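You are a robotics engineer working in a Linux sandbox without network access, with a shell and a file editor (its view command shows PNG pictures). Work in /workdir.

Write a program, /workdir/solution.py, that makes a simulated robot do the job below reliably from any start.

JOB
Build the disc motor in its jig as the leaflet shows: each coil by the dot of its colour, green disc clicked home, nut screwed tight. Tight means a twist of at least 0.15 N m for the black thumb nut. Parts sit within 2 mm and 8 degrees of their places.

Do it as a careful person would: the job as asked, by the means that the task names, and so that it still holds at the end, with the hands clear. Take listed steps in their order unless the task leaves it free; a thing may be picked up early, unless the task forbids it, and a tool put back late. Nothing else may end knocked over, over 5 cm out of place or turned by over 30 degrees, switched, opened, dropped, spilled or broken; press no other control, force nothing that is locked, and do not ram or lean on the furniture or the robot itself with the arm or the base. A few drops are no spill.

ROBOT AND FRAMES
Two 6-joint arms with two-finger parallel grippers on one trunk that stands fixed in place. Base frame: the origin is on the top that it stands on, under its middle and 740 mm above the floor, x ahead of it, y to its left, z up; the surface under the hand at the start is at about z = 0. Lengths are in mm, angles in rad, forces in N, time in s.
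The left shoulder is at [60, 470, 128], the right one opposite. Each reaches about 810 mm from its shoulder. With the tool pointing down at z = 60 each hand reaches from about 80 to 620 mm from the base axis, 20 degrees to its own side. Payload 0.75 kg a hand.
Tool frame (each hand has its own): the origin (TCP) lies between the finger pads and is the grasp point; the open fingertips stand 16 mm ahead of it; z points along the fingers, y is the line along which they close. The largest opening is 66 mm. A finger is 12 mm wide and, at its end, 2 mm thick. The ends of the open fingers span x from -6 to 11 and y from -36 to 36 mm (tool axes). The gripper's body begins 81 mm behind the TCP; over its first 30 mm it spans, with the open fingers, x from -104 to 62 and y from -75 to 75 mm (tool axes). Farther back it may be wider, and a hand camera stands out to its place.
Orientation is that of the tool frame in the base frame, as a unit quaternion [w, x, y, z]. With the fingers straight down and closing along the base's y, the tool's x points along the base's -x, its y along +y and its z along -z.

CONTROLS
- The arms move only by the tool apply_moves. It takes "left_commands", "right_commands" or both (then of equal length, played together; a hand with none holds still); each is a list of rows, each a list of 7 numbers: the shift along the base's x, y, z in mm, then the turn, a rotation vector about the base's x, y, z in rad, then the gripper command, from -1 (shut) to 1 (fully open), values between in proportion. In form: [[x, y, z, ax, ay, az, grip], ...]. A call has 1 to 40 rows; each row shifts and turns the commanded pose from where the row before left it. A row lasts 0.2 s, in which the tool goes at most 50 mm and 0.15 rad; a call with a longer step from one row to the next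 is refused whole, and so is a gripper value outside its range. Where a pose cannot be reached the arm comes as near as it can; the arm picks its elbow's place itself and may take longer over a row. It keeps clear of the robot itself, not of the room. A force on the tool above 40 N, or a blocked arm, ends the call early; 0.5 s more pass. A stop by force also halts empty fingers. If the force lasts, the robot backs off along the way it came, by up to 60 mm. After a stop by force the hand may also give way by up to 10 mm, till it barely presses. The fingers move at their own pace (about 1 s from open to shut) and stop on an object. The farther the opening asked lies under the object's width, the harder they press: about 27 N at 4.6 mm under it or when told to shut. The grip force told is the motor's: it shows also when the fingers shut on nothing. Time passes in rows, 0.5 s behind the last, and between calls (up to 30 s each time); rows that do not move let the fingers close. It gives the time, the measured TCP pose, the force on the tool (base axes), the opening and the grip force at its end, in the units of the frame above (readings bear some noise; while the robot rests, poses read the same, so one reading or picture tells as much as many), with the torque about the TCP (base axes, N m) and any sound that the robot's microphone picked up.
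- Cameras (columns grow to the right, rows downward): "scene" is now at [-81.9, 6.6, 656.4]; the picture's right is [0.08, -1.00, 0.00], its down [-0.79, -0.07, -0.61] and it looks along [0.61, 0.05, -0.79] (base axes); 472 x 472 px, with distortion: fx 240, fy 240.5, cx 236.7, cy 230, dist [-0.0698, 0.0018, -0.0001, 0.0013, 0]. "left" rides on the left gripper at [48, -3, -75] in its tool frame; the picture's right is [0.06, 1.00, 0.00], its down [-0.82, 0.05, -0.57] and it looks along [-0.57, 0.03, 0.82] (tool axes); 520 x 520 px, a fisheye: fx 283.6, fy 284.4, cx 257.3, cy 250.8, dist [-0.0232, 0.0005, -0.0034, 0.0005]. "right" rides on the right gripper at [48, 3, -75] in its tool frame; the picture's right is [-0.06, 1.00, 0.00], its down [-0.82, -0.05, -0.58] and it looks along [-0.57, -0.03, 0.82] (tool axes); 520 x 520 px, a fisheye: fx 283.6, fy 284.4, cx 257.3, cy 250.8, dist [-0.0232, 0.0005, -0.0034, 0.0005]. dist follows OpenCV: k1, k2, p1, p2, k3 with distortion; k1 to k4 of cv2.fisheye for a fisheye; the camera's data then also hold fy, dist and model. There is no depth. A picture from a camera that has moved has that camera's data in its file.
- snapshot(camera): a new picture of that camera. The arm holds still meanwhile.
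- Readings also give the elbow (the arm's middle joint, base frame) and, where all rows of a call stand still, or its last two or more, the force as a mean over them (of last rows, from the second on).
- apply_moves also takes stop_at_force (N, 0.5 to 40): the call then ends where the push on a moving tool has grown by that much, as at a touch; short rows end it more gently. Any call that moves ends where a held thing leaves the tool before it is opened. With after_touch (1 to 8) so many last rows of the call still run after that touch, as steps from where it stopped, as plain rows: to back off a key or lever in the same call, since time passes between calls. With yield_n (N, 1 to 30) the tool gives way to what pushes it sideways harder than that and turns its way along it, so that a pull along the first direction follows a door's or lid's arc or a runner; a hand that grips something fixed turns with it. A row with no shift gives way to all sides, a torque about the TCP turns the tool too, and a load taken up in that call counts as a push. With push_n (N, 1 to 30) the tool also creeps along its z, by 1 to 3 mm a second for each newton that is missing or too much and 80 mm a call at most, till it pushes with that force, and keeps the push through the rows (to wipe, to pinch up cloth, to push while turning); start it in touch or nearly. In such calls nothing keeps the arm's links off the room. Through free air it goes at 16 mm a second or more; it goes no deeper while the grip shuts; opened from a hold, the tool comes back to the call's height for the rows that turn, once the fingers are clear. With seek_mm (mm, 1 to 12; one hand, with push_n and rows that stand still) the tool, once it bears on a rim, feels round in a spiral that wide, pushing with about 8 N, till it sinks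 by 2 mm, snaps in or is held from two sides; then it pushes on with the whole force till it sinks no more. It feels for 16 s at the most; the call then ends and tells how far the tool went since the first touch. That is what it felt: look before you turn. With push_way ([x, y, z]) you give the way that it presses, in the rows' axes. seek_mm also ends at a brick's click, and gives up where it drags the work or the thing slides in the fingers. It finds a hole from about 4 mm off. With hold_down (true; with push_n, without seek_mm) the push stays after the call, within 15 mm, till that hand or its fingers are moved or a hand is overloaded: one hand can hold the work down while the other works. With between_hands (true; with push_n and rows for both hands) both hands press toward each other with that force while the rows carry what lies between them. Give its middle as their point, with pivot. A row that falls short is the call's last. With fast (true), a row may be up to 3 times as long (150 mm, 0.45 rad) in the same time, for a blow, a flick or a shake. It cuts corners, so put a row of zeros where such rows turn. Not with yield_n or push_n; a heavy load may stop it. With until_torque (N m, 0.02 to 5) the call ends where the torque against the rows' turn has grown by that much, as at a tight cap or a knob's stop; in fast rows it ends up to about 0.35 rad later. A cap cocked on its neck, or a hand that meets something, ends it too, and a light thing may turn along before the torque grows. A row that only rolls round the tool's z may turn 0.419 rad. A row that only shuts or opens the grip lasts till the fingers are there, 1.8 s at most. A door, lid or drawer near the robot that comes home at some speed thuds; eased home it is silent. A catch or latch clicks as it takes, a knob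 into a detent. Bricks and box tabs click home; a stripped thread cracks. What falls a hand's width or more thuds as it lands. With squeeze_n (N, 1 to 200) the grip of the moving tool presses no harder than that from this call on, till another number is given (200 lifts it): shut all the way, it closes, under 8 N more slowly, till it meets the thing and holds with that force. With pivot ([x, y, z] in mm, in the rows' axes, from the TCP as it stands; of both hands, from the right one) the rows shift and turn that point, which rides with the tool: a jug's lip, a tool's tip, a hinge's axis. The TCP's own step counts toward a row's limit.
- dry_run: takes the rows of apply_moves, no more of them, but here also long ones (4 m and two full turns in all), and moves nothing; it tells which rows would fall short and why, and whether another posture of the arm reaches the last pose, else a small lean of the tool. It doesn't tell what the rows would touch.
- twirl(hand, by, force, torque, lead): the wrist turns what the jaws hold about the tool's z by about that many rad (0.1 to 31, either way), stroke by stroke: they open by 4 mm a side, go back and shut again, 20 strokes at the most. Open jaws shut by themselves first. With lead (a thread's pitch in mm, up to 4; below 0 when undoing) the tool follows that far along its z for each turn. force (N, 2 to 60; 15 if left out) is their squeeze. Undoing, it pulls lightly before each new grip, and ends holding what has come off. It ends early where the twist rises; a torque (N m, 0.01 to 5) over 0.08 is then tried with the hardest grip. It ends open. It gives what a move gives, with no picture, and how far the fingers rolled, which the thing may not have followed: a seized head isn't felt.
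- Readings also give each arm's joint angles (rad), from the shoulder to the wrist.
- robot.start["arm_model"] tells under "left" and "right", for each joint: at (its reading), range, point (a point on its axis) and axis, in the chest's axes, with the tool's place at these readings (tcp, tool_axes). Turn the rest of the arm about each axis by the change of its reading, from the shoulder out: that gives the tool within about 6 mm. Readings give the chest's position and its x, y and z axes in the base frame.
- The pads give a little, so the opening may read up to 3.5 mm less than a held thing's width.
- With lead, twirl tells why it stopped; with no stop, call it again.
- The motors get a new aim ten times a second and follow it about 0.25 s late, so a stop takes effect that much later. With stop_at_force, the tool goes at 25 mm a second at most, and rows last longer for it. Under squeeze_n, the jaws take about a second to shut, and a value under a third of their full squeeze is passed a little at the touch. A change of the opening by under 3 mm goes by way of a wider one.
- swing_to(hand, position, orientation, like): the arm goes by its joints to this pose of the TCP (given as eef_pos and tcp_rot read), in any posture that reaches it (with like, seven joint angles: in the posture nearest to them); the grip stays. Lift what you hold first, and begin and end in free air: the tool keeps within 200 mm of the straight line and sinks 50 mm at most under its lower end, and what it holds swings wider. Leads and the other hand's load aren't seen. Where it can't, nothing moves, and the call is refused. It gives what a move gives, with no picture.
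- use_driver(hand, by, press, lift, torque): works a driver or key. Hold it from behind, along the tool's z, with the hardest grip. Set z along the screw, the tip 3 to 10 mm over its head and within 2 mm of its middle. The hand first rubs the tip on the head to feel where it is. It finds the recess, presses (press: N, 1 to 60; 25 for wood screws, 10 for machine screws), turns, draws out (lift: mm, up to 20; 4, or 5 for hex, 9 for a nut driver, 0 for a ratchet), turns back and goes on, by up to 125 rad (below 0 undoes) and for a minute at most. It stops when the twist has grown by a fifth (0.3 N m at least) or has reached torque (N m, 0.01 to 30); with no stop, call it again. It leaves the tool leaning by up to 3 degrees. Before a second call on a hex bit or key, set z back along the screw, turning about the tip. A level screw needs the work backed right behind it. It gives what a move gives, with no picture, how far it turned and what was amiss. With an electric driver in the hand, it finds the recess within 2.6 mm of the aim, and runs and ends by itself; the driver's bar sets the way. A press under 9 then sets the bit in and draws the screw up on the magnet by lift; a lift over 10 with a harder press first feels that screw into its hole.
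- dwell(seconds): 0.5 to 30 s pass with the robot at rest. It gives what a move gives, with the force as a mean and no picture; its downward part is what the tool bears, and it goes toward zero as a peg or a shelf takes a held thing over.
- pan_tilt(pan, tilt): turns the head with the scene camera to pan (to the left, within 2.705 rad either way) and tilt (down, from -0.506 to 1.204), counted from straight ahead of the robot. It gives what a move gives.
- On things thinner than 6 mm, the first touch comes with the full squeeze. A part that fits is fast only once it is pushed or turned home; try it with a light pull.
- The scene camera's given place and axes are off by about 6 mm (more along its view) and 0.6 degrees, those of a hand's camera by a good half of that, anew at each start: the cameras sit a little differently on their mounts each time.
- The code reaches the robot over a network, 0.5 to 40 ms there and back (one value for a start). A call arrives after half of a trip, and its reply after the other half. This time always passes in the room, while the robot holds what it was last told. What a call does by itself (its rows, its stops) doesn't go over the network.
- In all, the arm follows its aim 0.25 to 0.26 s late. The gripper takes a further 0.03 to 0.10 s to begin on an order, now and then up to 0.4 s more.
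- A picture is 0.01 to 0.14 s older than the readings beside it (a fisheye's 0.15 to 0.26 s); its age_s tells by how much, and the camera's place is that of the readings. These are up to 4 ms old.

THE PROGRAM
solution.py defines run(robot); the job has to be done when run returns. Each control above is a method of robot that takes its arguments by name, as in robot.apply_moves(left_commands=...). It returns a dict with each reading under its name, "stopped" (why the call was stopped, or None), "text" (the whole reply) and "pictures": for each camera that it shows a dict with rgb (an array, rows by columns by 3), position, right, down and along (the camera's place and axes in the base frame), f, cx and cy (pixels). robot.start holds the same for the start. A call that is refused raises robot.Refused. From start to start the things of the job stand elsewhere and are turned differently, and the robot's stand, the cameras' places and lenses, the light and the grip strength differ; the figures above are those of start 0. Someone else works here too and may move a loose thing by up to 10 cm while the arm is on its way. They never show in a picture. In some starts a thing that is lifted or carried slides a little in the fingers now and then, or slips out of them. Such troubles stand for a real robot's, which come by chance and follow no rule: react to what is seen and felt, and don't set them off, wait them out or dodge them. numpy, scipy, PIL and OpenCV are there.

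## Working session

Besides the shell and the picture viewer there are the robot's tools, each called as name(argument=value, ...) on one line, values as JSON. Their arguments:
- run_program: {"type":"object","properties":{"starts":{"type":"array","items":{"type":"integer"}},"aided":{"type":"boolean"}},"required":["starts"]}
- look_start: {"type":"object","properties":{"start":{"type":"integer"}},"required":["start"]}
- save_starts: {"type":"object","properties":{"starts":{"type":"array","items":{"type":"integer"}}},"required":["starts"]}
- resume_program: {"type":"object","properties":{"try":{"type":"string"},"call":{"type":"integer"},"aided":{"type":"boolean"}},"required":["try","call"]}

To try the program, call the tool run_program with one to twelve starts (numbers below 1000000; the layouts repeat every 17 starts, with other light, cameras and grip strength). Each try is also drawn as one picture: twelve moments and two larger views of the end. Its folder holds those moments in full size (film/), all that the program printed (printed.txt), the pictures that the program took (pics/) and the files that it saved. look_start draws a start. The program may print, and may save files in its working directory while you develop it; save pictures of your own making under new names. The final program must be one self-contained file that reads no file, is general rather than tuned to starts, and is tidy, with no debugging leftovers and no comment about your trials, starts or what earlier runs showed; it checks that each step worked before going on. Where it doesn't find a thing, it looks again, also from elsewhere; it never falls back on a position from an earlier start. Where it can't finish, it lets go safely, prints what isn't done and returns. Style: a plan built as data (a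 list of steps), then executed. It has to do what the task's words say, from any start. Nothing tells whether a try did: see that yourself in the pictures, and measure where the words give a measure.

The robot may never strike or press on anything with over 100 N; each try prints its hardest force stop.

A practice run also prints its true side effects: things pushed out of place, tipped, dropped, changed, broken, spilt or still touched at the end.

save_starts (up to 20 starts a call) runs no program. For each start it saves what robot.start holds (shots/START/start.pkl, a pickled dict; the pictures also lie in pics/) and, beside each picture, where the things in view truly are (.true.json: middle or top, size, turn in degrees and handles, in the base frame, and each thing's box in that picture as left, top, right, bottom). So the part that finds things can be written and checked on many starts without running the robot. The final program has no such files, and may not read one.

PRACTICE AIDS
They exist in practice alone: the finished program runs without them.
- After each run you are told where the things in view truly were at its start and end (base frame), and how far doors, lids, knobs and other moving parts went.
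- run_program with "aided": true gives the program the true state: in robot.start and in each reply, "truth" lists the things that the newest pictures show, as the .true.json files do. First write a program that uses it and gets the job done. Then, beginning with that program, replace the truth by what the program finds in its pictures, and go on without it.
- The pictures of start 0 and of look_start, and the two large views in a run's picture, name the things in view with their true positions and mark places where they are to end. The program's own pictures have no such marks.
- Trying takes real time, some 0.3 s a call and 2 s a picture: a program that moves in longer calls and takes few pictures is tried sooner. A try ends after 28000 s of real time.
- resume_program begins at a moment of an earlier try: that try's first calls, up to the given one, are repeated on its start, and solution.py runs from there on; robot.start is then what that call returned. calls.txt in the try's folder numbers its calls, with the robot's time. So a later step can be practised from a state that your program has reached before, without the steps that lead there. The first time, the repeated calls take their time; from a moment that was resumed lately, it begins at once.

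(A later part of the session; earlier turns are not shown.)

```bash
cd /workdir && cat src/80_bench.py
```

```text
# ---------------------------------------------------------------- looking round

NEAR_STATIONS = [np.array([x, y, BOARD_TOP]) for y in (-190, -40, 110, 255) for x in (-110, 90)]
FAR_STATIONS = [np.array([x, y, BOARD_TOP]) for y in (-280, -120, 30, 180, 320) for x in (-220, -10, 140)]


class Bench:
    """The two arms, and what is known of the things before them."""

    def __init__(self, robot):
        self.robot = robot
        self.parts = []
        self.arms = []
        self.clutter = None
        self.lost_at = {kind: [PLATE_TOP * UP] for kind in KINDS}

    def set_up(self):
        scene = View(self.robot.start["pictures"]["scene"])
        board, _ = match_stator(scene, (350, 0), 200, 3, np.arange(-12, 12.1, 3) * DEG)
        scene.pose = board.inverse() @ scene.pose
        self.clutter = Clutter(scene)
        arms = [Arm(self.robot, side, board.inverse()) for side in SIDES]
        self.arms = [arm for arm in arms if not arm.is_snagged()]
        for arm in self.arms:
            self.calibrate(arm)
        for station in NEAR_STATIONS:
            self.look_over(station, 220)

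    def obstacles(self, without=None):
        return Obstacles(self.clutter, [part for part in self.parts if part is not without])

    def blockers(self, without=None):
        return [part.blocker for part in self.parts if part is not without]

    def calibrate(self, arm):
        for count, (swing, distance) in enumerate(((0, 200), (-35, 165), (35, 165))):
            view = self.look_at(arm, PLATE_TOP * UP, distance, swing * DEG)
            guess = Pose()
            if not count:
                view.pose, view.open[:] = arm.mount, 1
                arm.mount = find_fingers([view], FULL_OPENING).pose.inverse() @ arm.mount
                view = arm.picture()
                guess, _ = match_stator(view, (0, 0), 45, 1.5, np.arange(-9, 9.1, 1.5) * DEG)
            self.sight_stator(arm, view, guess)

    def sight_stator(self, arm, view, guess=Pose(), blockers=()):
        """Fits the stator to the view, and learns from that where the hand is."""
        fit = fit_outline(STATOR, guess, [view], stiffness(3 * [4] + 3 * [0.03]), (5, 4, 3, 2, 1.2, 1.2), blockers)
        if fit.count < 80 or fit.support < 0.5:
            return False
        tool = fit.pose.inverse() @ arm.tool
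        lever = np.eye(6)
        lever[:3, 3:] = np.cross(np.eye(3), tool.p).T
        covariance = 4 * np.linalg.inv(fit.information + stiffness(3 * [10] + 3 * [0.1]))
        arm.calibration.learn(arm.q, tool, lever @ covariance @ lever.T)
        view.pose = tool @ arm.mount
        return True

    def park(self, arm):
        place = Pose(arm.root + (240, -40 * arm.sign, 130), DOWN)
        if norm(arm.tool.p - place.p) > 40:
            self.travel(arm, place)

    def make_way(self, arm):
        for other in self.arms:
            if other is not arm:
                self.park(other)

    def travel(self, arm, tool, load=np.zeros((0, 3)), without=None, **options):
        """Up, across and down, no higher than the things in between ask."""
        def is_clear(q):
            return obstacles.distance(arm.calibration.tool(q).outer(skin)).min() > 10 and arm.clears_trunk(q)

        obstacles = self.obstacles(without)
        skin = np.vstack([gripper_skin(max(arm.opening, arm.grip)), load])
        start = arm.tool
        for height in min(start.p[2], tool.p[2]) + np.arange(0, 200, 12):
            ends = [np.clip(arm.joints(end.raised(max(height - end.p[2], 0))), JOINT_LOW, JOINT_HIGH)
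                    for end in (start, tool)]
            if all(map(is_clear, np.linspace(*ends, int(norm(ends[1] - ends[0]) / 0.03) + 2))):
                break
        rise = [start.raised(z - start.p[2]) for z in np.arange(start.p[2] + 20, height - 5, 20)]
        fall = [tool.raised(z - tool.p[2]) for z in np.arange(tool.p[2], height - 5, 20)[::-1]]
        path = [*map(arm.joints, rise), *ends, *map(arm.joints, fall)]
        arm.follow(np.clip(path, JOINT_LOW, JOINT_HIGH), **options)

    def viewpoint(self, arm, target, distance, swing, pitch=35 * DEG):
        """A tool pose from which the camera sees the target, as nearly as may be from this side."""
        obstacles, skin = self.obstacles(), gripper_skin(FULL_OPENING)
        changes = sorted(np.ndindex(13, 6, 4), key=lambda c: abs(c[0] - 6) + 1.1 * c[1] + 2.5 * c[2])
        for aside, lower, farther in changes:
            direction = heading(target - arm.root) + swing + (aside - 6) * 15 * DEG
            axes = leaning(direction, pitch + (6 * lower - 30) * DEG)
            eye = target - distance * (1 + 0.25 * farther) * (axes @ (-0.5, 0, 0.866))
            tool = Pose(eye - axes @ arm.mount.p, axes)
            q = arm.joints(tool)
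            if in_range(q) and arm.clears_trunk(q) and obstacles.distance(tool.outer(skin)).min() > 16:
                return tool
        return None

    def look_at(self, arm, target, distance, swing=0.0):
        tool = self.viewpoint(arm, target, distance, swing)
        if tool is None:
            raise Setback(f"the {arm.side} hand cannot get a view")
        self.make_way(arm)
        arm.grip = FULL_OPENING
        self.travel(arm, tool, rest=2)
        return arm.picture()

    def view_of(self, target, distance, swing):
        """A look at a place with the nearer arm that can, if any can."""
        for arm in sorted(self.arms, key=lambda arm: norm(arm.root - target)):
            with suppress(Setback):
                return self.look_at(arm, target, distance, swing)
        return None

    def search(self, view, thorough):
        """A search for parts not yet known for sure; a thorough one also covers the jig and the large parts."""
        search = Search(view, self.obstacles())
        if not thorough:
            search.leave_out_fittings()
        for part in self.parts:
            if part.merit > SURE and (part.kind.small or not thorough):
                search.leave_out(part)
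        return search

    def look_over(self, target, distance, swing=0.0, sought=None):
        """Takes note of the parts in view, or searches thoroughly for one kind."""
        if view := self.view_of(target, distance, swing):
            for part in self.search(view, bool(sought)).parts([sought] if sought else self.loose_kinds):
                self.take_note(part, LIKELY)

    def take_note(self, part, least):
        """Keeps a find unless a better one has its place; it counts for less at a place that has misled before."""
        misled = sum(norm((place - part.middle)[:2]) < 12 for place in self.lost_at[part.kind][1:])
        rivals = [other for other in self.parts if other.kind.small == part.kind.small
                  and norm(other.middle - part.middle) < (8 if other.mounted else 1.3 * part.kind.radius)]
        if part.merit > max([min(least + 0.02 * misled, SURE), *(other.merit for other in rivals)]):
            self.parts = [other for other in self.parts if other not in rivals] + [part]
            self.note('seen', part.kind.name, part.middle, part.pose.tilt / DEG, part.merit, part.examined)

    @property
    def loose_kinds(self):
        return [kind for kind in KINDS if self.still_loose(kind)]

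    def still_loose(self, kind):
        return sum(step.kind is kind for step in PLAN) - sum(part.kind is kind and part.mounted for part in self.parts)

    def candidates(self, kind):
        loose = [part for part in self.parts if part.kind is kind and not part.mounted]
        return sorted(loose, key=lambda part: -part.merit)[:self.still_loose(kind)]

    def lose(self, part, place):
        self.parts = [other for other in self.parts if other is not part]
        self.lost_at[part.kind].append(np.array([*place[:2], floor_height(place) + 8]))

    def examine(self, part):
        """Looks closely, from two sides, at a part that is doubtful or lies awkwardly, and finds it anew."""
        self.lose(part, part.middle)
        views = [self.view_of(part.middle, 120 + part.kind.radius, swing * DEG) for swing in (-35, 35)]
        if searches := [self.search(view, thorough=True) for view in views if view]:
            self.take_note(second_opinion(part, searches, self.loose_kinds), PRESENT)

    def find(self, kind):
        """The loose parts of this kind; while one is missing, looks where it went astray and then everywhere."""
        last = self.lost_at[kind][-1]
        looks = [(last, 190, 0), (last, 190, 45 * DEG)]
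        for stations, swing in ((NEAR_STATIONS, -20 * DEG), (FAR_STATIONS, 20 * DEG)):
            looks += [(station, 210, swing) for station in sorted(stations, key=lambda station: norm(station - last))]
        for _ in range(len(looks) + 8):
            parts = self.candidates(kind)
            if doubtful := [part for part in parts if not part.trusted]:
                self.examine(doubtful[0])
            elif len(parts) < self.still_loose(kind) and looks:
                self.look_over(*looks.pop(0), kind)
        if not self.candidates(kind):
            raise Setback(f"no loose {kind.name} is to be seen")
        return self.candidates(kind)
```

```bash
cd /workdir && cat src/50_motion.py src/60_room.py src/65_search.py
```

```text
# ---------------------------------------------------------------- moving an arm

SIDES = {"left": 1, "right": -1}
SHOULDER = np.array([60.0, 470.0, 128.0])
TRUNK = np.array([(0, 0, 55, 155), (-70, 0, 45, 700)], float)
MOUNTS = {"left": Pose((48, -3, -74.7), turn(np.array([-28.09, -26.44, 83.63]) * DEG)),
          "right": Pose((48, 3, -74.7), turn(np.array([-26.89, -28.52, 90.22]) * DEG))}
FINGERTIPS = Pose((PAD_X, 0, TIP))


class Arm:
    """One arm with its hand camera.

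    Friction makes each joint trail its aim by about PLAY, so the aim is kept that far ahead in
    the way the joint is going.  A joint that is set moving stops within about SLIP of its goal.
    """
    PLAY = np.array([5, 13, 8.5, 2.3, 2.3, 5]) / 1000
    SLIP = np.array([1.5, 3, 4, 0, 0, 0]) / 1000
    STIFFNESS = np.array([100, 230, 250, 70, 100, 30]) * 1000.0
    SAG = np.array([0, 1.5, 3.3, 0, 0, 0]) / 1000

    def __init__(self, robot, side, base):
        self.robot, self.side, self.sign = robot, side, SIDES[side]
        self.shoulder = SHOULDER * [1, self.sign, 1]
        self.calibration = Calibration(base @ Pose(self.shoulder))
        self.mount = MOUNTS[side]
        self.heard_snap = False
        self.read(robot.start)
        self.aim, self.grip = self.q, FULL_OPENING

    def read(self, reply):
        """Takes in a reply; the joint angles and the tool's pose refine each other."""
        q = np.delete(reply[self.side + "_joint angles"], 2) * [-self.sign, 1, 1, -self.sign, 1, -self.sign]
        told = Pose(reply[self.side + "_eef_pos"] - self.shoulder,
                    Rotation.from_quat(np.roll(reply[self.side + "_tcp_rot"], -1)).as_matrix())
        weights = np.array(3 * [0.006] + 3 * [0.6])
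        slopes = jacobian(q) * weights[:, None]
        self.q = q + np.linalg.solve(slopes.T @ slopes + np.eye(6), slopes.T @ (weights * told.minus(forward(q))))
        self.opening = reply[self.side + "_opening"]
        self.heard_snap |= "snap" in str(reply.get("heard"))
        self.reply = reply

    @property
    def tool(self):
        return self.calibration.tool(self.q)

    @property
    def root(self):
        return self.calibration.shoulder.p

    @property
    def bears(self):
        return self.reply[self.side + "_wrist_force"][2] > 8

    def joints(self, tool):
        return self.calibration.joints(tool)

    def clears_trunk(self, q):
        if abs(q[0]) < 1:
            return True
        _, points, tool = chain(q)
        return (column_distance(self.shoulder + np.linspace(points[2], points[3], 8), TRUNK).min() > FOREARM_RADIUS
                and column_distance(self.shoulder + tool.outer(GRIPPER_BODY), TRUNK).min() > 0)

    def picture(self):
        view = View(self.robot.snapshot(camera=self.side)["pictures"][self.side])
        view.pose = self.tool @ self.mount
        mask_gripper(view, self.mount, self.opening)
        return view

    def order(self, control, **arguments):
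        try:
            self.read(control(**arguments))
        except self.robot.Refused as refusal:
            raise Setback(f"the robot refused a move ({refusal})") from refusal

    def send(self, aims, **options):
        """Plays one row for each of these joint aims; tells whether they all ran."""
        poses = [forward(aim - self.SAG * weight_torques(aim)) for aim in [self.aim, *aims]]
        rows = [[*map(float, b.minus(a)), 2 * self.grip / FULL_OPENING - 1] for a, b in zip(poses, poses[1:])]
        for first in range(0, len(rows), 40):
            self.order(self.robot.apply_moves, **{self.side + "_commands": rows[first:first + 40]}, **options)
            if self.reply["stopped"] or "out of reach" in self.reply["text"] or "push_n" in options:
                self.aim = self.q
                return False
        self.aim = aims[-1]
        return True

    def rest(self, rows=2):
        self.send(rows * [self.aim])

    def set_grip(self, opening, **options):
        self.grip = float(np.clip(opening, 0, FULL_OPENING))
        self.send(2 * [self.aim], **options)

    def is_snagged(self):
        """Whether something hangs on the fingers: it then moves in the picture when only they should."""
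        before = self.picture()
        self.set_grip(20)
        after = self.picture()
        self.set_grip(FULL_OPENING)
        was, now = (cv2.blur(opponent(view.rgb)[..., 1:], (7, 7)) for view in (before, after))
        change = now - np.clip(now, cv2.erode(was, np.ones((11, 11))), cv2.dilate(was, np.ones((11, 11))))
        beyond = ndimage.binary_erosion(before.open * after.open, iterations=25)
        return np.sum(norm(change[beyond]) > 0.15) > 300

    def follow(self, waypoints, pace=30, rest=0, free=True):
        """Leads the joints through the waypoints, at up to `pace` mm a row.

        In free air, where the arm comes to rest also tells where its aim truly lies.
        """
        aims, q, lead, run = [], self.q, self.aim - self.q, np.zeros(6)
        for goal in waypoints:
            step = goal - q
            rows = norm((jacobian(q + step / 2) @ step).reshape(2, 3)) / [pace, 0.1]
            way = np.sign(step) * (np.abs(step) > 0.12 * self.PLAY)
            lead = np.where(way, way * np.maximum(way * lead, self.PLAY), lead)
            run = np.where(run * lead > 0, run, 0) + step
            aims += list(np.linspace(q, goal, int(rows.max()) + 2)[1:] + lead)
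            q = goal
        if not self.send(self.within_row_limits(aims) + rest * aims[-1:]):
            raise Setback(f"the {self.side} arm was stopped on its way")
        if free:
            lag = self.aim - self.q
            lag += 0.6 * (np.abs(run) > 0.025) * (np.sign(run) * self.PLAY - lag)
            self.aim = self.q + np.clip(lag, -self.PLAY - 0.008, self.PLAY + 0.008)

    def within_row_limits(self, aims):
        done, pending = [self.aim], aims[::-1]
        while pending:
            step = forward(pending[-1]).minus(forward(done[-1]))
            if norm(step[:3]) < 49 and norm(step[3:]) < 0.148:
                done.append(pending.pop())
            else:
                pending.append((done[-1] + pending[-1]) / 2)
        return done[1:]

    def straight(self, tool, **options):
        """Moves the tool along a straight line."""
        start = self.tool
        step = tool.minus(start)
        shares = np.linspace(0, 1, int(norm(step[:3]) / 15) + 2)[1:]
        path = [self.joints(start.nudged(share * step)) for share in shares]
        self.follow(np.clip(path, JOINT_LOW, JOINT_HIGH), **options)

    def rise(self, height):
        self.straight(self.tool.raised(height), pace=10, rest=2)

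    def slopes(self, hold):
        """How `hold`, a frame on the tool, moves with the joints."""
        return np.kron(np.eye(2), self.tool.R @ forward(self.q).R.T) @ jacobian(self.q, hold.p)

    def correction(self, hold, goal, tolerance):
        """The joint step that best brings `hold` to the goal.

        The large joints stay where friction holds them unless moving them gains more than their slip costs.
        """
        error = goal.minus(self.tool @ hold) / tolerance
        slopes = self.slopes(hold) / np.c_[tolerance]
        choices = []
        for large in np.ndindex(2, 2, 2):
            used = slopes * [*large, 1, 1, 1]
            step = np.linalg.lstsq(used, error, rcond=None)[0]
            choices.append((np.sum((error - used @ step) ** 2) + np.sum((used * self.SLIP) ** 2), step))
        return min(choices, key=lambda choice: choice[0])[1]

    def settle(self, hold, goal, tolerance, rounds=8):
        """Corrects in free air till `hold` is near enough to the goal; each round asks a little less."""
        for count in range(rounds):
            if self.bears or np.all(np.abs(goal.minus(self.tool @ hold)) < tolerance * (1 + 0.15 * count)):
                return
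            self.follow([self.q + 0.8 * self.correction(hold, goal, tolerance)], pace=8)

    def sink(self, hold, depth):
        """Lowers `hold` from the shoulder, so that it pushes straight down on whatever it meets."""
        step = np.linalg.lstsq(self.slopes(hold)[:3] * [0, 1, 0, 1, 1, 0], -depth * UP, rcond=None)[0]
        self.follow([self.q + step], pace=3, free=False)

    def press(self, hold, force):
        """Bears down with about this force (N) on what `hold` rests on; no force leaves the arm slack."""
        aim = self.q - force * self.slopes(hold)[2] / self.STIFFNESS
        self.send(self.within_row_limits(list(np.linspace(self.aim, aim, 4)[1:])))

    def seek(self, reach):
        """Feels round in a spiral, bearing down, till what is held sinks in."""
        self.send(2 * [self.aim], push_n=6, seek_mm=reach, push_way=[0, 0, -1])

    def twirl(self, **options):
        self.order(self.robot.twirl, hand=self.side, **options)
        self.aim, self.grip = self.q, FULL_OPENING
# ---------------------------------------------------------------- what stands where

LEAFLET_FOOT = 166.0
LEAFLET_NORMAL = unit((-2.1, 0, 1))
PRESENT = 0.3
LIKELY = 0.45
SURE = 0.63


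def leaning(direction, lean):
    """Tool axes: the camera looks toward `direction`, and the fingers point that way by `lean`."""
    return rot_z(direction) @ rot_y(-lean) @ DOWN


@lru_cache(maxsize=64)
def gripper_skin(opening):
    levels = TIP - np.array([0, 4, 9, 15, 22, 30, 40, 52, 66, 82])
    return np.vstack([finger_points(opening, levels).reshape(-1, 3), GRIPPER_BODY])


@dataclass(eq=False)
class Part:
    """A part as it was last seen; the merit tells how well it matched the picture."""
    kind: Kind
    pose: Pose
    merit: float = 0.0
    examined: bool = False
    mounted: bool = False

    @property
    def middle(self):
        return self.pose.outer(self.kind.middle)

    @property
    def trusted(self):
        """Whether it needs no closer look; the nut's two faces differ too little from afar."""
        return self.examined or self.merit > SURE and self.pose.tilt < 20 * DEG and self.kind is not NUT

    @property
    def blocker(self):
        return self.pose, self.kind.outline.cylinders

    def columns(self):
        """Upright cylinders (x, y, radius, top) that enclose it."""
        slant = norm(self.pose.axis[:2])
        for radius, bottom, top in self.kind.outline.cylinders:
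            x, y, z = self.pose.outer((bottom + top) / 2 * UP)
            half = (top - bottom) / 2
            yield x, y, np.hypot(radius, slant * half), z + radius * slant + half * abs(self.pose.axis[2])


class Clutter:
    """Whatever bulky lies on the table beside the board, taken to be a steep heap of some height."""
    CELL = 5.0
    CORNER = np.array([-450.0, -700.0])
    SLOPE = 2.0
    TOP = 150.0

    def __init__(self, scene):
        points = ground_grid(*(np.arange(low, -low, self.CELL) for low in self.CORNER), 0)
        tint = cv2.blur(opponent(scene.colours(points))[..., 1:], (3, 3))
        beside = np.abs(points[..., 1]) > BOARD_HALF[1] + 20
        table = np.median(tint[~beside & (points[..., 0] < -BOARD_HALF[0])], 0)
        covered = beside & scene.shows(points) & (norm(tint - table) > 0.2)
        self.covered = ndimage.binary_opening(covered, np.ones((9, 9)))
        self.aside = self.CELL * (ndimage.distance_transform_edt(~self.covered)
                                  - ndimage.distance_transform_edt(self.covered))

    def distance(self, points):
        aside = ndimage.map_coordinates(self.aside, (points[:, :2] - self.CORNER).T / self.CELL, order=1, mode="nearest")
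        return np.maximum((points[:, 2] + self.SLOPE * aside) / np.hypot(1, self.SLOPE), points[:, 2] - self.TOP)


class Obstacles:
    """The fixed things, the clutter and the given parts."""

    def __init__(self, clutter, parts):
        columns = [(0, 0, radius, top + 1) for radius, _, top in SHAFT]
        columns += [(*on_ring(POST_RING, angle, 5), POST_TOP) for _, angle in POSTS]
        self.columns = np.array(columns + [column for part in parts for column in part.columns()])
        self.clutter = clutter

    def distance(self, points):
        z = points[:, 2]
        return np.min([column_distance(points, self.columns), z, self.clutter.distance(points),
                       gap(outside_box(points, BOARD_HALF), z - BOARD_TOP),
                       gap(outside_box(points, JIG_HALF), z - PLATE_TOP),
                       (points - (LEAFLET_FOOT, 0, 0)) @ LEAFLET_NORMAL], 0)
# ---------------------------------------------------------------- searching a picture for parts

def resting_ways(kind, spot, perches):
    """Lists of ways a part may lie near this spot, the likelier first; each way is its axes and its lowest level."""
    around = spot + circle(kind.radius + 8, 0, 16)[:, :3]
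    floor = floor_height(around)
    levels = {*floor, *perches}
    rolls = [rot_z(roll) for roll in evenly(12 if kind.keyed else 1) / 2]
    flips = (0, np.pi) if kind.small and not kind.reversible else (0,)

    def ways(directions, tilts, every=1, heights=levels):
        return [(rot_z(direction) @ rot_y(tilt * DEG + flip) @ roll, level) for flip in flips
                for direction in directions for tilt in tilts for roll in rolls[::every] for level in heights]

    flat = ways([0], [0])
    upright = len(flat) // (2 if kind.keyed else 1)
    yield flat[:upright]
    others = flat[upright:] + ways(evenly(10 * kind.small) / 2, [90], 3)
    if np.ptp(floor):
        downhill = heading((floor.mean() - floor) @ around)
        others += ways([downhill - wrap(downhill, np.pi / 2)], (28, 40, 52, 64) if kind.small else (8, 13), 1,
                       [floor.min()])
    yield others
    if max(levels) > BOARD_TOP:
        yield ways(evenly(12), (20, 45, 68) if kind.small else (10, 22), 3)


class Search:
    """Finds parts in one view: by their paint where to look, and by their outline what lies there and how."""
    RANGE = 320.0
    CELL = 2.5

    def __init__(self, view, obstacles, blockers=()):
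        self.view, self.obstacles, self.blockers = view, obstacles, [(Pose(), SHAFT), *blockers]
        self.ground = ground_grid(np.arange(-330, 180, self.CELL), np.arange(-420, 420, self.CELL), 0)
        self.ground[..., 2] = floor_height(self.ground) + 8
        self.pixels = view.project(self.ground)
        self.wanted = view.shows(self.ground)
        self.colours = opponent(view.smooth, 3)
        board = self.wanted & (floor_height(self.ground) == BOARD_TOP)
        if board.any():
            self.colours -= np.median(sample(self.colours, self.pixels[board]), 0)
        self.wanted &= norm(self.ground - view.pose.p) < min(self.RANGE, 1.9 * (view.pose.p[2] - BOARD_TOP))
        self.wanted[self.wanted] = obstacles.clutter.distance(self.ground[self.wanted]) > 0

    def leave_out_fittings(self):
        self.wanted &= (outside_box(self.ground, JIG_HALF) > 4) & (outside_box(self.ground - LABEL, LABEL_HALF) > 6)

    def leave_out(self, part):
        ground, eye = part.pose.inner(self.ground[self.wanted]), part.pose.inner(self.view.pose.p)
        self.wanted[self.wanted] = covered_share(1.2 * ground - 0.2 * eye, eye, part.kind.outline.cylinders, 5) == 0
        self.blockers.append(part.blocker)

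    def spots(self, kind):
        """Wanted places that show more of the kind's paint than their surroundings do."""
        paint = sample(kind.paint.match(self.colours) * self.view.open, self.pixels)
        near, wide = (cv2.GaussianBlur(paint, (0, 0), size * kind.radius / self.CELL) for size in (0.55, 1.5))
        density = near - 0.8 * wide
        while (density * self.wanted).max() > (0.05 if kind.keyed else 0.13):
            spot = self.ground.reshape(-1, 3)[(density * self.wanted).argmax()]
            density[norm(self.ground - spot) < 1.5 * kind.radius] = 0
            yield spot

    def paint_overlap(self, kind, pose):
        """How well the paint that is seen covers the paint that a part in this pose would show, from 0 to 1."""
        eye = pose.inner(self.view.pose.p)
        sight = unit(kind.middle - eye)
        aside = unit(np.cross(sight, (0.1, 0.2, 1)))
        window = shift_grid(aside, np.cross(sight, aside), kind.radius + 8, kind.radius / 11)
        behind = 2 * (kind.middle + window[norm(window) < kind.radius + 8]) - eye
        share = covered_share(behind, eye, kind.outline.cylinders, 0)
        hits = behind + np.where(share > 0, share, 0.5)[:, None] * (eye - behind)
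        shown = unhidden(self.view, pose.outer(hits), self.blockers)
        expected = shown & (share > 0) & kind.paint.covers(*hits.T)
        seen = shown * kind.paint.match(sample(self.colours, self.view.project(pose.outer(hits))))
        return (seen * expected).sum() / (np.maximum(seen, expected).sum() + 1)

    def fit(self, kind, guess):
        fit = fit_lying(kind, guess, self.view, self.blockers)
        return fit, (edge_agreement(kind.outline, fit.pose, self.view, self.blockers) + fit.support) / 2

    def confirm(self, kind, pose, reach=7):
        """The part that lies within a few millimetres of this pose, with the merit of its edges alone."""
        _, guess = best_shift(kind.outline, pose, self.view, shift_grid(*np.eye(3)[:2], reach, 0.7), self.blockers)
        fit, edges = self.fit(kind, guess)
        return Part(kind, fit.pose, edges)

    def judge(self, kind, guess):
        fit, edges = self.fit(kind, guess)
        paint = min(1, 0.45 + 0.85 * self.paint_overlap(kind, fit.pose))
        in_sight = min(1, 0.15 + np.mean(self.view.shows(fit.pose.outer(kind.skin))),
                       0.4 + fit.count / len(kind.outline.seen_from(fit.pose.inner(self.view.pose.p))))
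        unusual = fit.pose.tilt > 110 * DEG if kind.keyed else abs(fit.pose.axis[2]) < 0.3
        return Part(kind, self.grounded(kind, fit.pose), edges * paint * in_sight ** 2 * (0.87 if unusual else 1))

    def grounded(self, kind, pose):
        """The pose, slid along the line of sight onto the floor if it nearly rests on it."""
        foot = min(pose.outer(kind.skin), key=lambda point: point[2])
        height, sight = foot[2] - floor_height(foot), pose.p - self.view.pose.p
        return pose.shifted(-height * sight / sight[2]) if abs(height) < 5 else pose

    def face_evidence(self, kind, pose):
        """How much speaks for a part lying this way round; a view of its rim alone says nothing."""
        fit, _ = self.fit(kind, self.confirm(kind, pose).pose)
        facing = abs(pose.axis @ unit(pose.outer(kind.middle) - self.view.pose.p))
        return facing * (fit.evidence + 100 * self.paint_overlap(kind, fit.pose))

    def identify(self, kind, spot):
        """The likeliest part of this kind in the line of sight to the spot."""
        def in_line(height):
            return eye + (spot - eye) * (height - eye[2]) / (spot - eye)[2]

        eye, found = self.view.pose.p, []
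        shifts = shift_grid(*np.eye(3)[:2], 6 + 0.4 * kind.radius, norm(spot - eye) / 180)
        perches = [round(top) for x, y, radius, top in self.obstacles.columns
                   if radius > 14 and norm(in_line(top + 5)[:2] - (x, y)) < radius + 5]
        for ways in resting_ways(kind, spot, perches):
            guesses = []
            for axes, level in ways:
                middle = in_line(level - ((kind.skin - kind.middle) @ axes[2]).min())
                pose = Pose(middle - axes @ kind.middle, axes)
                guesses.append(best_shift(kind.outline, pose, self.view, shifts, self.blockers))
            guesses.sort(key=lambda guess: -guess[0])
            guesses = sorted(guesses[:15], key=lambda guess: -guess[0] - 0.5 * self.paint_overlap(kind, guess[1]))
            found += [self.judge(kind, pose) for _, pose in guesses[:4]]
            if max(part.merit for part in found) > SURE:
                break
        return max(found, key=lambda part: part.merit)

    def parts(self, kinds):
        """The likely parts of these kinds."""
        for kind in kinds:
            for spot in self.spots(kind):
                part = self.identify(kind, spot)
                if part.merit > (SURE if kind.small else LIKELY):
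                    self.leave_out(part)
                if part.merit > LIKELY:
                    yield part


def second_opinion(part, searches, kinds):
    """What lies about where the part was seen, as it suits all of these views best."""
    guesses = [part] + [search.identify(kind, spot) for kind in kinds if kind.small == part.kind.small
                        for search in searches for spot in search.spots(kind)
                        if norm(np.cross(unit(spot - search.view.pose.p), part.middle - spot)) < kind.radius + 10]
    opinions = []
    for guess in guesses:
        seen = [search.judge(guess.kind, search.confirm(guess.kind, guess.pose).pose) for search in searches]
        merits = [one.merit for one in seen]
        opinions.append(Part(guess.kind, seen[np.argmax(merits)].pose, np.mean(merits), examined=True))
    best = max(opinions, key=lambda opinion: opinion.merit)
    if best.kind.small and not best.kind.reversible:
        best.pose = max((best.pose, best.pose @ Pose(2 * best.kind.middle, rot_x(np.pi))),
                        key=lambda pose: sum(search.face_evidence(best.kind, pose) for search in searches))
    return best
```

```bash
cd /workdir && cat src/70_plan.py src/90_fit.py
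```

```text
# ---------------------------------------------------------------- choosing grasps

PEGS = np.array([(x, y) for x in (-70, 0, 70) for y in (120, 180, 245)] + [(-72, -165), (72, -165)], float)
LEANS = np.array([0, 12, 24, 34, -12, -24, -34]) * DEG
TURNING_LEANS = np.array([54, 48, 42, -42]) * DEG
REGRASP_COST = 5.0
TIP_HALF = 4.6
FINGER_GAPS = (7, 4.5, 2.5)
WANTED_ROOM = np.minimum(2.5 + 0.15 * (TIP - gripper_skin(0)[:, 2]), 14)


@dataclass
class Goal:
    """Where a part is to be let go: its pose, the turns about the upright that are as good, and the way in."""
    pose: Pose
    spins: np.ndarray
    approach: float
    final: bool = False
    square: bool = False


@dataclass
class Move:
    """One carry: the arm, the part's pose in the tool frame, the fingers' opening before, and the target."""
    cost: float
    arm: Arm = None
    hold: Pose = None
    opening: float = 0.0
    target: Pose = None
    final: bool = False
    makeshift: bool = False


def cheapest(moves):
    return min(moves, key=lambda move: move.cost, default=Move(np.inf))


def grasp(kind, pose, axes, ground):
    """The tool's pose with these axes, its fingers as deep round the part as the ground allows."""
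    low, high = kind.grip_levels
    middle = pose.outer((low + high) / 2 * UP)
    across, along = ground.axis @ axes[:, 0], -ground.axis @ axes[:, 2]
    depth = min((ground.inner(middle)[2] - TIP_HALF * abs(across)) / along, (high - low) / 2 + 0.5)
    return Pose(middle + depth * axes[:, 2], axes) @ Pose((0 if kind is NUT else -PAD_X, 0, -TIP))


class Planner:
    """Finds the cheapest next carry on a part's way to its goal; grasps like those that failed cost more."""

    def __init__(self, arms, obstacles, kind, failed_grasps):
        self.arms, self.obstacles, self.kind, self.failed_grasps = arms, obstacles, kind, failed_grasps

    def strain(self, arm, tool, rise):
        """The cost of the arm's postures at this pose and that far above it."""
        cost = 0.0
        for pose in (tool.raised(rise), tool):
            q = arm.calibration.joints(pose, exact=False)
            margin = np.minimum(q - JOINT_LOW, JOINT_HIGH - q)
            if margin.min() < 0.03 or not arm.clears_trunk(q):
                return np.inf
            cost += np.sum(np.maximum(1 - margin / [0.2, 0.2, 0.6, 0.5, 0.3, 0.5], 0) ** 2 * [1, 1, 3, 1, 1, 1])
        return cost + 0.05 * q[5] ** 2 + 0.2 * q[3] ** 2

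    def crowding(self, tool, opening):
        """The cost of the gripper's nearness to other things; the ground under the fingertips is no such thing."""
        points = tool.outer(gripper_skin(opening))
        points[:, 2] += 1.5
        room = self.obstacles.distance(points)
        wanted = np.minimum(WANTED_ROOM, points[:, 2] - points[:, 2].min() + 1.0)
        return 15 * np.maximum(1 - room / wanted, 0).max() ** 2 if room.min() > 0 else np.inf

    def grasps(self, pose, anyhow):
        """Tool poses that take the part as it lies, each with a key that tells how it is then held."""
        kind = self.kind
        directions = evenly(4 if kind.keyed and not anyhow else 24)
        if pose.tilt < 25 * DEG:
            ground = pose @ Pose(kind.grip_levels[0] * UP)
            for direction in directions:
                for lean in np.r_[LEANS, TURNING_LEANS[1:3]]:
                    yield (direction * kind.keyed, lean), grasp(kind, pose, pose.R @ leaning(direction, lean), ground)
            return
        ground = Pose(kind.lowest(pose) * UP)
        if pose.tilt > 155 * DEG:
            directions += heading(pose.R[:, 0])
        else:
            directions = heading(pose.axis) + evenly(4 if anyhow and abs(pose.axis[2]) < 0.3 else 2)
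        for direction in directions:
            for lean in np.r_[LEANS, TURNING_LEANS]:
                key = direction * (kind.keyed or pose.tilt <= 155 * DEG), lean
                yield key, grasp(kind, pose, leaning(direction, lean), ground)

    def picks(self, pose, anyhow=False):
        """For each way of holding the part, the cheapest way to take it so; `anyhow` allows any grip that holds."""
        best = {}
        for key, tool in self.grasps(pose, anyhow):
            hold = tool.inverse() @ pose
            width = self.kind.width_in(hold)
            crowding, opening = min((self.crowding(tool, width + 2 * gap) + 0.1 * (7 - gap) ** 2, width + 2 * gap)
                                    for gap in FINGER_GAPS)
            likeness = sum(np.exp(-norm(tool.minus(other) / np.repeat([25, 0.6], 3)) ** 2)
                           for other in self.failed_grasps)
            for arm in self.arms if crowding < np.inf else ():
                cost = crowding + 6 * likeness + 0.6 * self.strain(arm, tool, 35) + 2 * key[1] ** 2
                if cost < best.get((arm, key), Move(np.inf)).cost:
                    best[arm, key] = Move(cost, arm, hold, opening)
        return sorted(best.values(), key=lambda move: move.cost)

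    def carries(self, picks, goal, sequel=lambda target: 0.0, limit=np.inf):
        """The cheapest carry to the goal; `sequel` tells what it costs to go on from a target."""
        best = Move(limit)
        for pick in picks:
            slant = np.pi - pick.hold.tilt
            askew = abs(wrap(heading(pick.hold.R[1]), np.pi / 2)) * self.kind.keyed
            if goal.final and (slant > (3 if goal.square else 44) * DEG or askew > 12 * DEG):
                continue
            for spin in goal.spins:
                target = Pose(goal.pose.p, rot_z(spin) @ goal.pose.R)
                tool = target @ pick.hold.inverse()
                cost = pick.cost + 3 * goal.final * slant ** 2
                for more in (lambda: self.strain(pick.arm, tool, goal.approach),
                             lambda: self.crowding(tool, self.kind.width_in(pick.hold) + 5), lambda: sequel(target)):
                    cost += more() if cost < best.cost else 0
                if cost < best.cost:
                    best = Move(cost, pick.arm, pick.hold, pick.opening, target, goal.final)
        return best if best.arm else Move(np.inf)

    def free_spots(self, near, count=3):
        """Level places with room for the part, well within both arms' reach and away from the trunk."""
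        spots = ground_grid(np.arange(-220, 121, 10), np.arange(-250, 251, 10), 0).reshape(-1, 3)
        spots[:, 2] = floor_height(spots)
        columns = self.obstacles.columns
        room = np.min([(norm(spots[:, None, :2] - columns[:, :2]) - columns[:, 2]).min(1),
                       norm(spots[:, None, :2] - PEGS).min(1) - 8, outside_box(spots, JIG_HALF),
                       np.abs(outside_box(spots, BOARD_HALF))], 0) - self.kind.radius
        cost = np.where(room > 8, (np.maximum(30 - room, 0) / 12) ** 2, np.inf) + norm(spots - near) / 250
        cost += sum((np.maximum(norm((spots - arm.root)[:, :2]) - 470, 0) / 70) ** 2 for arm in self.arms)
        from_trunk = spots - self.arms[0].calibration.shoulder.outer(-self.arms[0].shoulder)
        cost += np.where(from_trunk[:, 0] > 150, (np.maximum(240 - norm(from_trunk), 0) / 60) ** 2, np.inf)
        while count and cost.min() < np.inf:
            spot = spots[cost.argmin()]
            cost[norm(spots - spot) < 60] = np.inf
            count -= 1
            yield spot

    def put_aside(self, held, near):
        return cheapest(self.carries([held], Goal(Pose(spot), evenly(24), 25)) for spot in self.free_spots(near))

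    def by_way_of_upright(self, picks, spot, goal, limit):
        known = {}

        def sequel(target):
            key = round(heading(target.R[:, 0]) / DEG) % 180 * self.kind.keyed
            if key not in known:
                known[key] = REGRASP_COST + self.carries(self.picks(target), goal).cost
            return known[key]

        return self.carries(picks, Goal(Pose(spot), evenly(24), 25), sequel, limit)

    def by_way_of_flank(self, pick, spot, limit):
        def sequel(target):
            return 2 * REGRASP_COST + self.carries(self.picks(target), Goal(Pose(spot), evenly(8), 25)).cost

        axes = rot_y(np.pi / 2) @ rot_z(np.pi / 2 - heading(pick.hold.R[1]))
        return self.carries([pick], Goal(Pose(spot + self.kind.radius * UP, axes), evenly(12), 25), sequel, limit)

    def into_the_open(self, pose):
        """A carry that only brings the part, as it lies, to where it has room and falls as it may."""
        picks, lift = self.picks(pose, anyhow=True), pose.p[2] - self.kind.lowest(pose)
        move = cheapest(self.carries(picks, Goal(Pose(spot + lift * UP, pose.R), evenly(12), 25))
                        for spot in self.free_spots(pose.p))
        move.makeshift = True
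        return move

    def next_move(self, pose, goal, held=None):
        """Straight to the goal if that is easy enough; else to a place where the part can be taken anew."""
        picks = [held] if held else self.picks(pose)
        best = self.carries(picks, goal)
        for spot in self.free_spots(pose.p):
            if best.cost > REGRASP_COST + 1:
                best = cheapest([best, self.by_way_of_upright(picks, spot, goal, best.cost)])
        for spot in self.free_spots(pose.p, 2):
            for pick in picks:
                if best.cost > 3 * REGRASP_COST:
                    best = cheapest([best, self.by_way_of_flank(pick, spot, best.cost)])
        return best if best.arm or held else self.into_the_open(pose)
# ---------------------------------------------------------------- mounting a part

ROUGHLY = np.array([1.2, 1.2, 4, 0.025, 0.025, 0.03])
CLOSELY = np.array([0.7, 0.7, 2.5, 0.02, 0.02, 0.025])
FINELY = np.array([0.4, 0.4, 2.2, 0.014, 0.014, 0.016])
CARRIES_PER_STEP = 14
NUT_TORQUE = 0.25
NUT_PITCH = 1.0
NUT_TRAVEL = 6.0
NUT_STROKE = 5.0


def has_slid(hold, before):
    change = hold.minus(before)
    return norm(change[:3]) > 4 or norm(change[3:]) > 5 * DEG


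class Mounting:
    """The work on one step of the plan."""

    def __init__(self, bench, step):
        self.bench, self.step, self.kind = bench, step, step.kind
        self.goal = Goal(step.seat, evenly(2 if step.kind.keyed else 24), step.entry + 12, True, step.kind is NUT)
        self.arm = self.part = self.hold = None
        self.failed_grasps = []
        self.thread_left = NUT_TRAVEL

    def carry_out(self):
        trouble = Setback("it could not be brought into a good grip")
        for _ in range(CARRIES_PER_STEP):
            parts = self.bench.find(self.kind)
            try:
                if self.carry([part for part in parts if outside_box(part.middle, JIG_HALF) < 0] or parts):
                    self.part.pose, self.part.merit, self.part.mounted = self.step.seat, 1.0, True
                    return
            except Setback as setback:
                self.bench.note('SETBACK', str(setback))
                trouble = setback
                self.recover()
        raise trouble

    def carry(self, parts):
        """Moves the handiest part once: onto its seat if it can be held for that, else to a better place."""
        move, self.part = min(((self.move_for(part), part) for part in parts), key=lambda pair: pair[0].cost)
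        if self.step.fastening == "rest" and self.step.seats(self.part.pose):
            return True
        if not move.arm:
            raise Setback("there is no way to take it as it lies")
        self.arm, guided = move.arm, self.step.guides(self.part.pose)
        self.arm.heard_snap = False
        self.bench.note('==', self.kind.name, move.arm.side, move.cost, 'slant', 180 - move.hold.tilt / DEG, move.final, self.part.middle, move.target.p)
        self.take(move)
        if guided:
            self.arm.press(self.hold, 10)
        else:
            move = self.lift(move)
            if not move.final:
                self.set_down(move.target, sure=not move.makeshift and self.part.pose.tilt < 20 * DEG)
                return False
            self.thread_on(move.target)
        {"rest": self.release, "click": self.click, "screw": self.screw}[self.step.fastening]()
        return True

    def move_for(self, part):
        step, planner = self.step, self.planner(part)
        if not step.guides(part.pose):
            return planner.next_move(part.pose, self.goal)
        if step.fastening != "rest":
            part.pose = step.seat.raised(max(step.offset(part.pose)[2], 0))
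        return planner.carries(planner.picks(part.pose), self.goal)

    def planner(self, part):
        return Planner(self.bench.arms, self.bench.obstacles(part), self.kind, self.failed_grasps)

    @property
    def held(self):
        return self.arm.tool @ self.hold

    def recover(self):
        """Sets the part down if it is still held; else lifts the hand clear and looks at the place."""
        if self.hold:
            with suppress(Setback):
                self.check_grip()
                self.arm.rise(20)
                self.inspect()
                move = self.planner(self.part).put_aside(Move(0, self.arm, self.hold), self.part.middle)
                self.set_down(move.target or self.part.pose, sure=False)
                return
        place = self.part.middle
        if self.hold:
            place = self.held.p
            with suppress(Setback):
                self.let_go()
        self.bench.lose(self.part, place)
        self.bench.look_over(self.bench.lost_at[self.kind][-1], 200)

    def take(self, move):
        """Looks at the part from just above it, goes down and grips it."""
        def short():
            return (arm.tool @ move.hold).p[2] - part.pose.p[2]

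        bench, arm, kind, part = self.bench, self.arm, self.kind, self.part
        hover = np.ptp(part.pose.outer(kind.skin)[:, 2]) + 16 if kind.small else np.ptp(kind.grip_levels) + 18
        bench.make_way(arm)
        arm.grip = move.opening
        bench.travel(arm, part.pose.raised(hover) @ move.hold.inverse(), rest=2)
        view = arm.picture()
        seen = Search(view, bench.obstacles(part), bench.blockers(part)).confirm(kind, part.pose)
        bench.note('hover', seen.pose.minus(part.pose), seen.merit, view=view, kind=kind, hold=arm.tool.inverse() @ seen.pose)
        if seen.merit < PRESENT:
            raise Setback("it is no longer where it was seen")
        part.pose = seen.pose
        self.failed_grasps.append(part.pose @ move.hold.inverse())
        arm.settle(move.hold, part.pose.raised(hover - 8), ROUGHLY)
        arm.straight(part.pose.raised(5) @ move.hold.inverse(), pace=6)
        arm.settle(move.hold, part.pose.raised(5), CLOSELY)
        for _ in range(2):
            if short() > -0.5 and not arm.bears:
                arm.sink(move.hold, min(short(), 7) + 2)
        bench.note('at part', (arm.tool @ move.hold).minus(part.pose))
        if short() > 5:
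            raise Setback("the fingers do not get down beside it")
        self.hold = arm.tool.inverse() @ part.pose
        arm.set_grip(0)
        self.check_grip()
        self.failed_grasps.pop()

    def lift(self, move):
        """Lifts the part; if it sits otherwise in the fingers than planned, the carry is planned anew."""
        self.arm.rise(22)
        self.inspect()
        if not has_slid(self.hold, move.hold):
            return move
        anew = self.planner(self.part).next_move(self.part.pose, self.goal, Move(0, self.arm, self.hold))
        if anew.arm and not move.makeshift:
            return anew
        if move.final:
            raise Setback("there is no way to go on with it as it is held")
        target = move.target @ move.hold.inverse() @ self.hold
        target = target.raised(self.kind.lowest(move.target) - self.kind.lowest(target))
        return Move(0, target=target, makeshift=True)

    def check_grip(self):
        if abs(self.arm.opening + 2.5 - self.kind.width_in(self.hold)) > 6:
            raise Setback("it is not between the fingers")

    def inspect(self):
        """Sees how the part sits in the fingers."""
        self.check_grip()
        view = self.arm.picture()
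        fit = fit_held(self.kind, self.arm.tool, self.hold, view)
        self.bench.note('held', (self.arm.tool.inverse() @ fit.pose).minus(self.hold), fit.support, self.arm.opening, view=view, kind=self.kind, hold=self.arm.tool.inverse() @ fit.pose)
        if fit.support > PRESENT:
            self.hold = self.arm.tool.inverse() @ fit.pose
        return view

    def bring(self, target):
        self.bench.travel(self.arm, target @ self.hold.inverse(), self.hold.outer(self.kind.skin), self.part, rest=2)
        return self.inspect()

    def let_go(self):
        arm, self.hold = self.arm, None
        arm.press(FINGERTIPS, 0)
        arm.set_grip(arm.opening + 9)
        arm.rise(32)

    def set_down(self, target, sure):
        """Puts the part down; unless it is sure to stand as it was put, it will be examined anew."""
        arm, part = self.arm, self.part
        self.bring(target.raised(18))
        arm.straight(target.raised(6) @ self.hold.inverse(), pace=8)
        arm.settle(self.hold, target.raised(6), ROUGHLY)
        arm.sink(self.hold, self.held.p[2] - target.p[2] + 3)
        self.bench.note('down', self.held.minus(target))
        part.pose = Pose((*self.held.p[:2], target.p[2]), target.R)
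        part.merit, part.examined = 1.0 if sure else LIKELY, sure
        self.let_go()

    def thread_on(self, seat):
        """Slides the held part over its post or the shaft, as far down as it goes freely."""
        bench, arm, entry = self.bench, self.arm, self.step.entry
        taken = self.hold
        for _ in range(3):
            view = self.bring(seat.raised(entry + 12))
            slid = self.hold.minus(taken)
            if norm(slid[:3]) > 4 or norm(slid[3:]) > 5 * DEG:
                raise Setback("it slid in the fingers")
            if self.kind.keyed:
                bench.sight_stator(arm, view, Pose(), [*bench.blockers(self.part), Part(self.kind, self.held).blocker])
            arm.straight(seat.raised(entry + 5) @ self.hold.inverse(), pace=6)
            arm.settle(self.hold, seat.raised(entry + 5), FINELY)
            bench.note('settled', self.held.minus(seat))
            if self.slide_down(seat):
                return
            arm.rise(self.step.mouth + 10 - self.held.p[2])
        raise Setback("it does not go down to its seat")

    def slide_down(self, seat):
        """Goes down stage by stage, and feels round for the way on wherever the part bears before it is guided."""
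        def height():
            self.bench.note('   at', self.held.minus(seat))
            return self.held.p[2] - seat.p[2]

        arm, step, level, seeks = self.arm, self.step, self.step.entry, 2
        arm.sink(self.hold, height() - level + 6)
        while (now := height()) > 3 and not arm.heard_snap:
            if now < level - 2.5 and step.fastening != "screw":
                if now > 11:
                    arm.straight(seat.raised(max(now - 12, 5)) @ self.hold.inverse(), pace=5, free=False)
                else:
                    arm.sink(self.hold, now + 2)
            elif now < step.guided:
                break
            elif seeks:
                seeks -= 1
                arm.seek(3)
                self.bench.note('SEEK', extra(arm.reply))
                self.check_grip()
            else:
                return False
            level = now
        arm.press(self.hold, 6)
        self.inspect()
        return arm.heard_snap or height() < step.guided + 1

    def click(self):
        """Presses till the snap is heard; a disc that is home already shows that by its height."""
        for force in (10, 16, 24):
            self.arm.press(self.hold, force)
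            self.bench.note('click', force, self.arm.heard_snap, self.held.p)
            if self.arm.heard_snap:
                break
        home = self.arm.heard_snap or self.held.p[2] < self.step.seat.p[2] + 1
        self.let_go()
        if not home:
            raise Setback("it does not click home")

    def screw(self):
        """Turns the nut down stroke by stroke, centring the hand anew each time, till the twist has risen."""
        arm, foot, stops = self.arm, np.array([*self.held.p[:2], self.step.seat.p[2]]), 0
        self.part.pose, self.hold = self.held, None
        for _ in range(16):
            arm.twirl(by=NUT_STROKE, force=20, torque=NUT_TORQUE, lead=NUT_PITCH)
            self.bench.note('twirl', extra(arm.reply), arm.tool.outer(TIP * UP), 180 - arm.tool.tilt / DEG, arm.opening, arm.reply['time'], arm.q[5])
            self.thread_left = max(self.thread_left - NUT_PITCH * arm.reply["fingers rolled"] / (2 * np.pi), 0)
            stops += bool(arm.reply["stopped"])
            tight = "torque asked for" in str(arm.reply["stopped"]) and self.thread_left < 1.5
            if tight or stops == 4:
                break
            arm.grip = self.kind.grip_width + 20
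            arm.follow([np.r_[arm.q[:5], -NUT_STROKE / 2]])
            upright = leaning(heading(-arm.tool.R[:, 0]), 0)
            arm.settle(Pose(TIP * UP), Pose(foot + self.thread_left * UP, upright), CLOSELY)
            self.bench.note('centred', arm.tool.outer(TIP * UP), arm.reply['time'])
        self.let_go()
        if not tight:
            raise Setback("it does not tighten")

    def release(self):
        """Lets go, and sees that the part stays on its seat; in doubt, looks from other sides as well."""
        def shows_it_seated(view):
            search = Search(view, bench.obstacles(part), bench.blockers(part))
            seen = max((search.confirm(self.kind, seat.raised(height), 1.5) for height in np.arange(0, 21, 2.5)),
                       key=lambda seen: seen.merit - 0.005 * seen.pose.p[2])
            bench.note('check', seen.pose.minus(seat), seen.merit, view=view, kind=self.kind, hold=self.arm.tool.inverse() @ seen.pose)
            return seen.merit > PRESENT and self.step.seats(seen.pose)

        bench, part, seat = self.bench, self.part, self.step.seat
        part.pose = seat
        self.let_go()
        further_views = (bench.look_at(self.arm, part.middle, 150, swing * DEG) for swing in (-50, 50))
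        if not (shows_it_seated(self.arm.picture()) or any(map(shows_it_seated, further_views))):
            raise Setback("it is not on its seat")


def run(robot):
    bench, pending = Bench(robot), list(PLAN)
    try:
        bench.set_up()
        while pending:
            Mounting(bench, pending[0]).carry_out()
            pending.pop(0)
        print("The motor is built and its nut is tight.")
    except Setback as setback:
        print(f"Stopped at the {pending[0].kind.name}: {setback}.")
        print("Not done:", ", ".join(step.kind.name for step in pending))
    for arm in bench.arms:
        with suppress(Setback):
            bench.park(arm)
```

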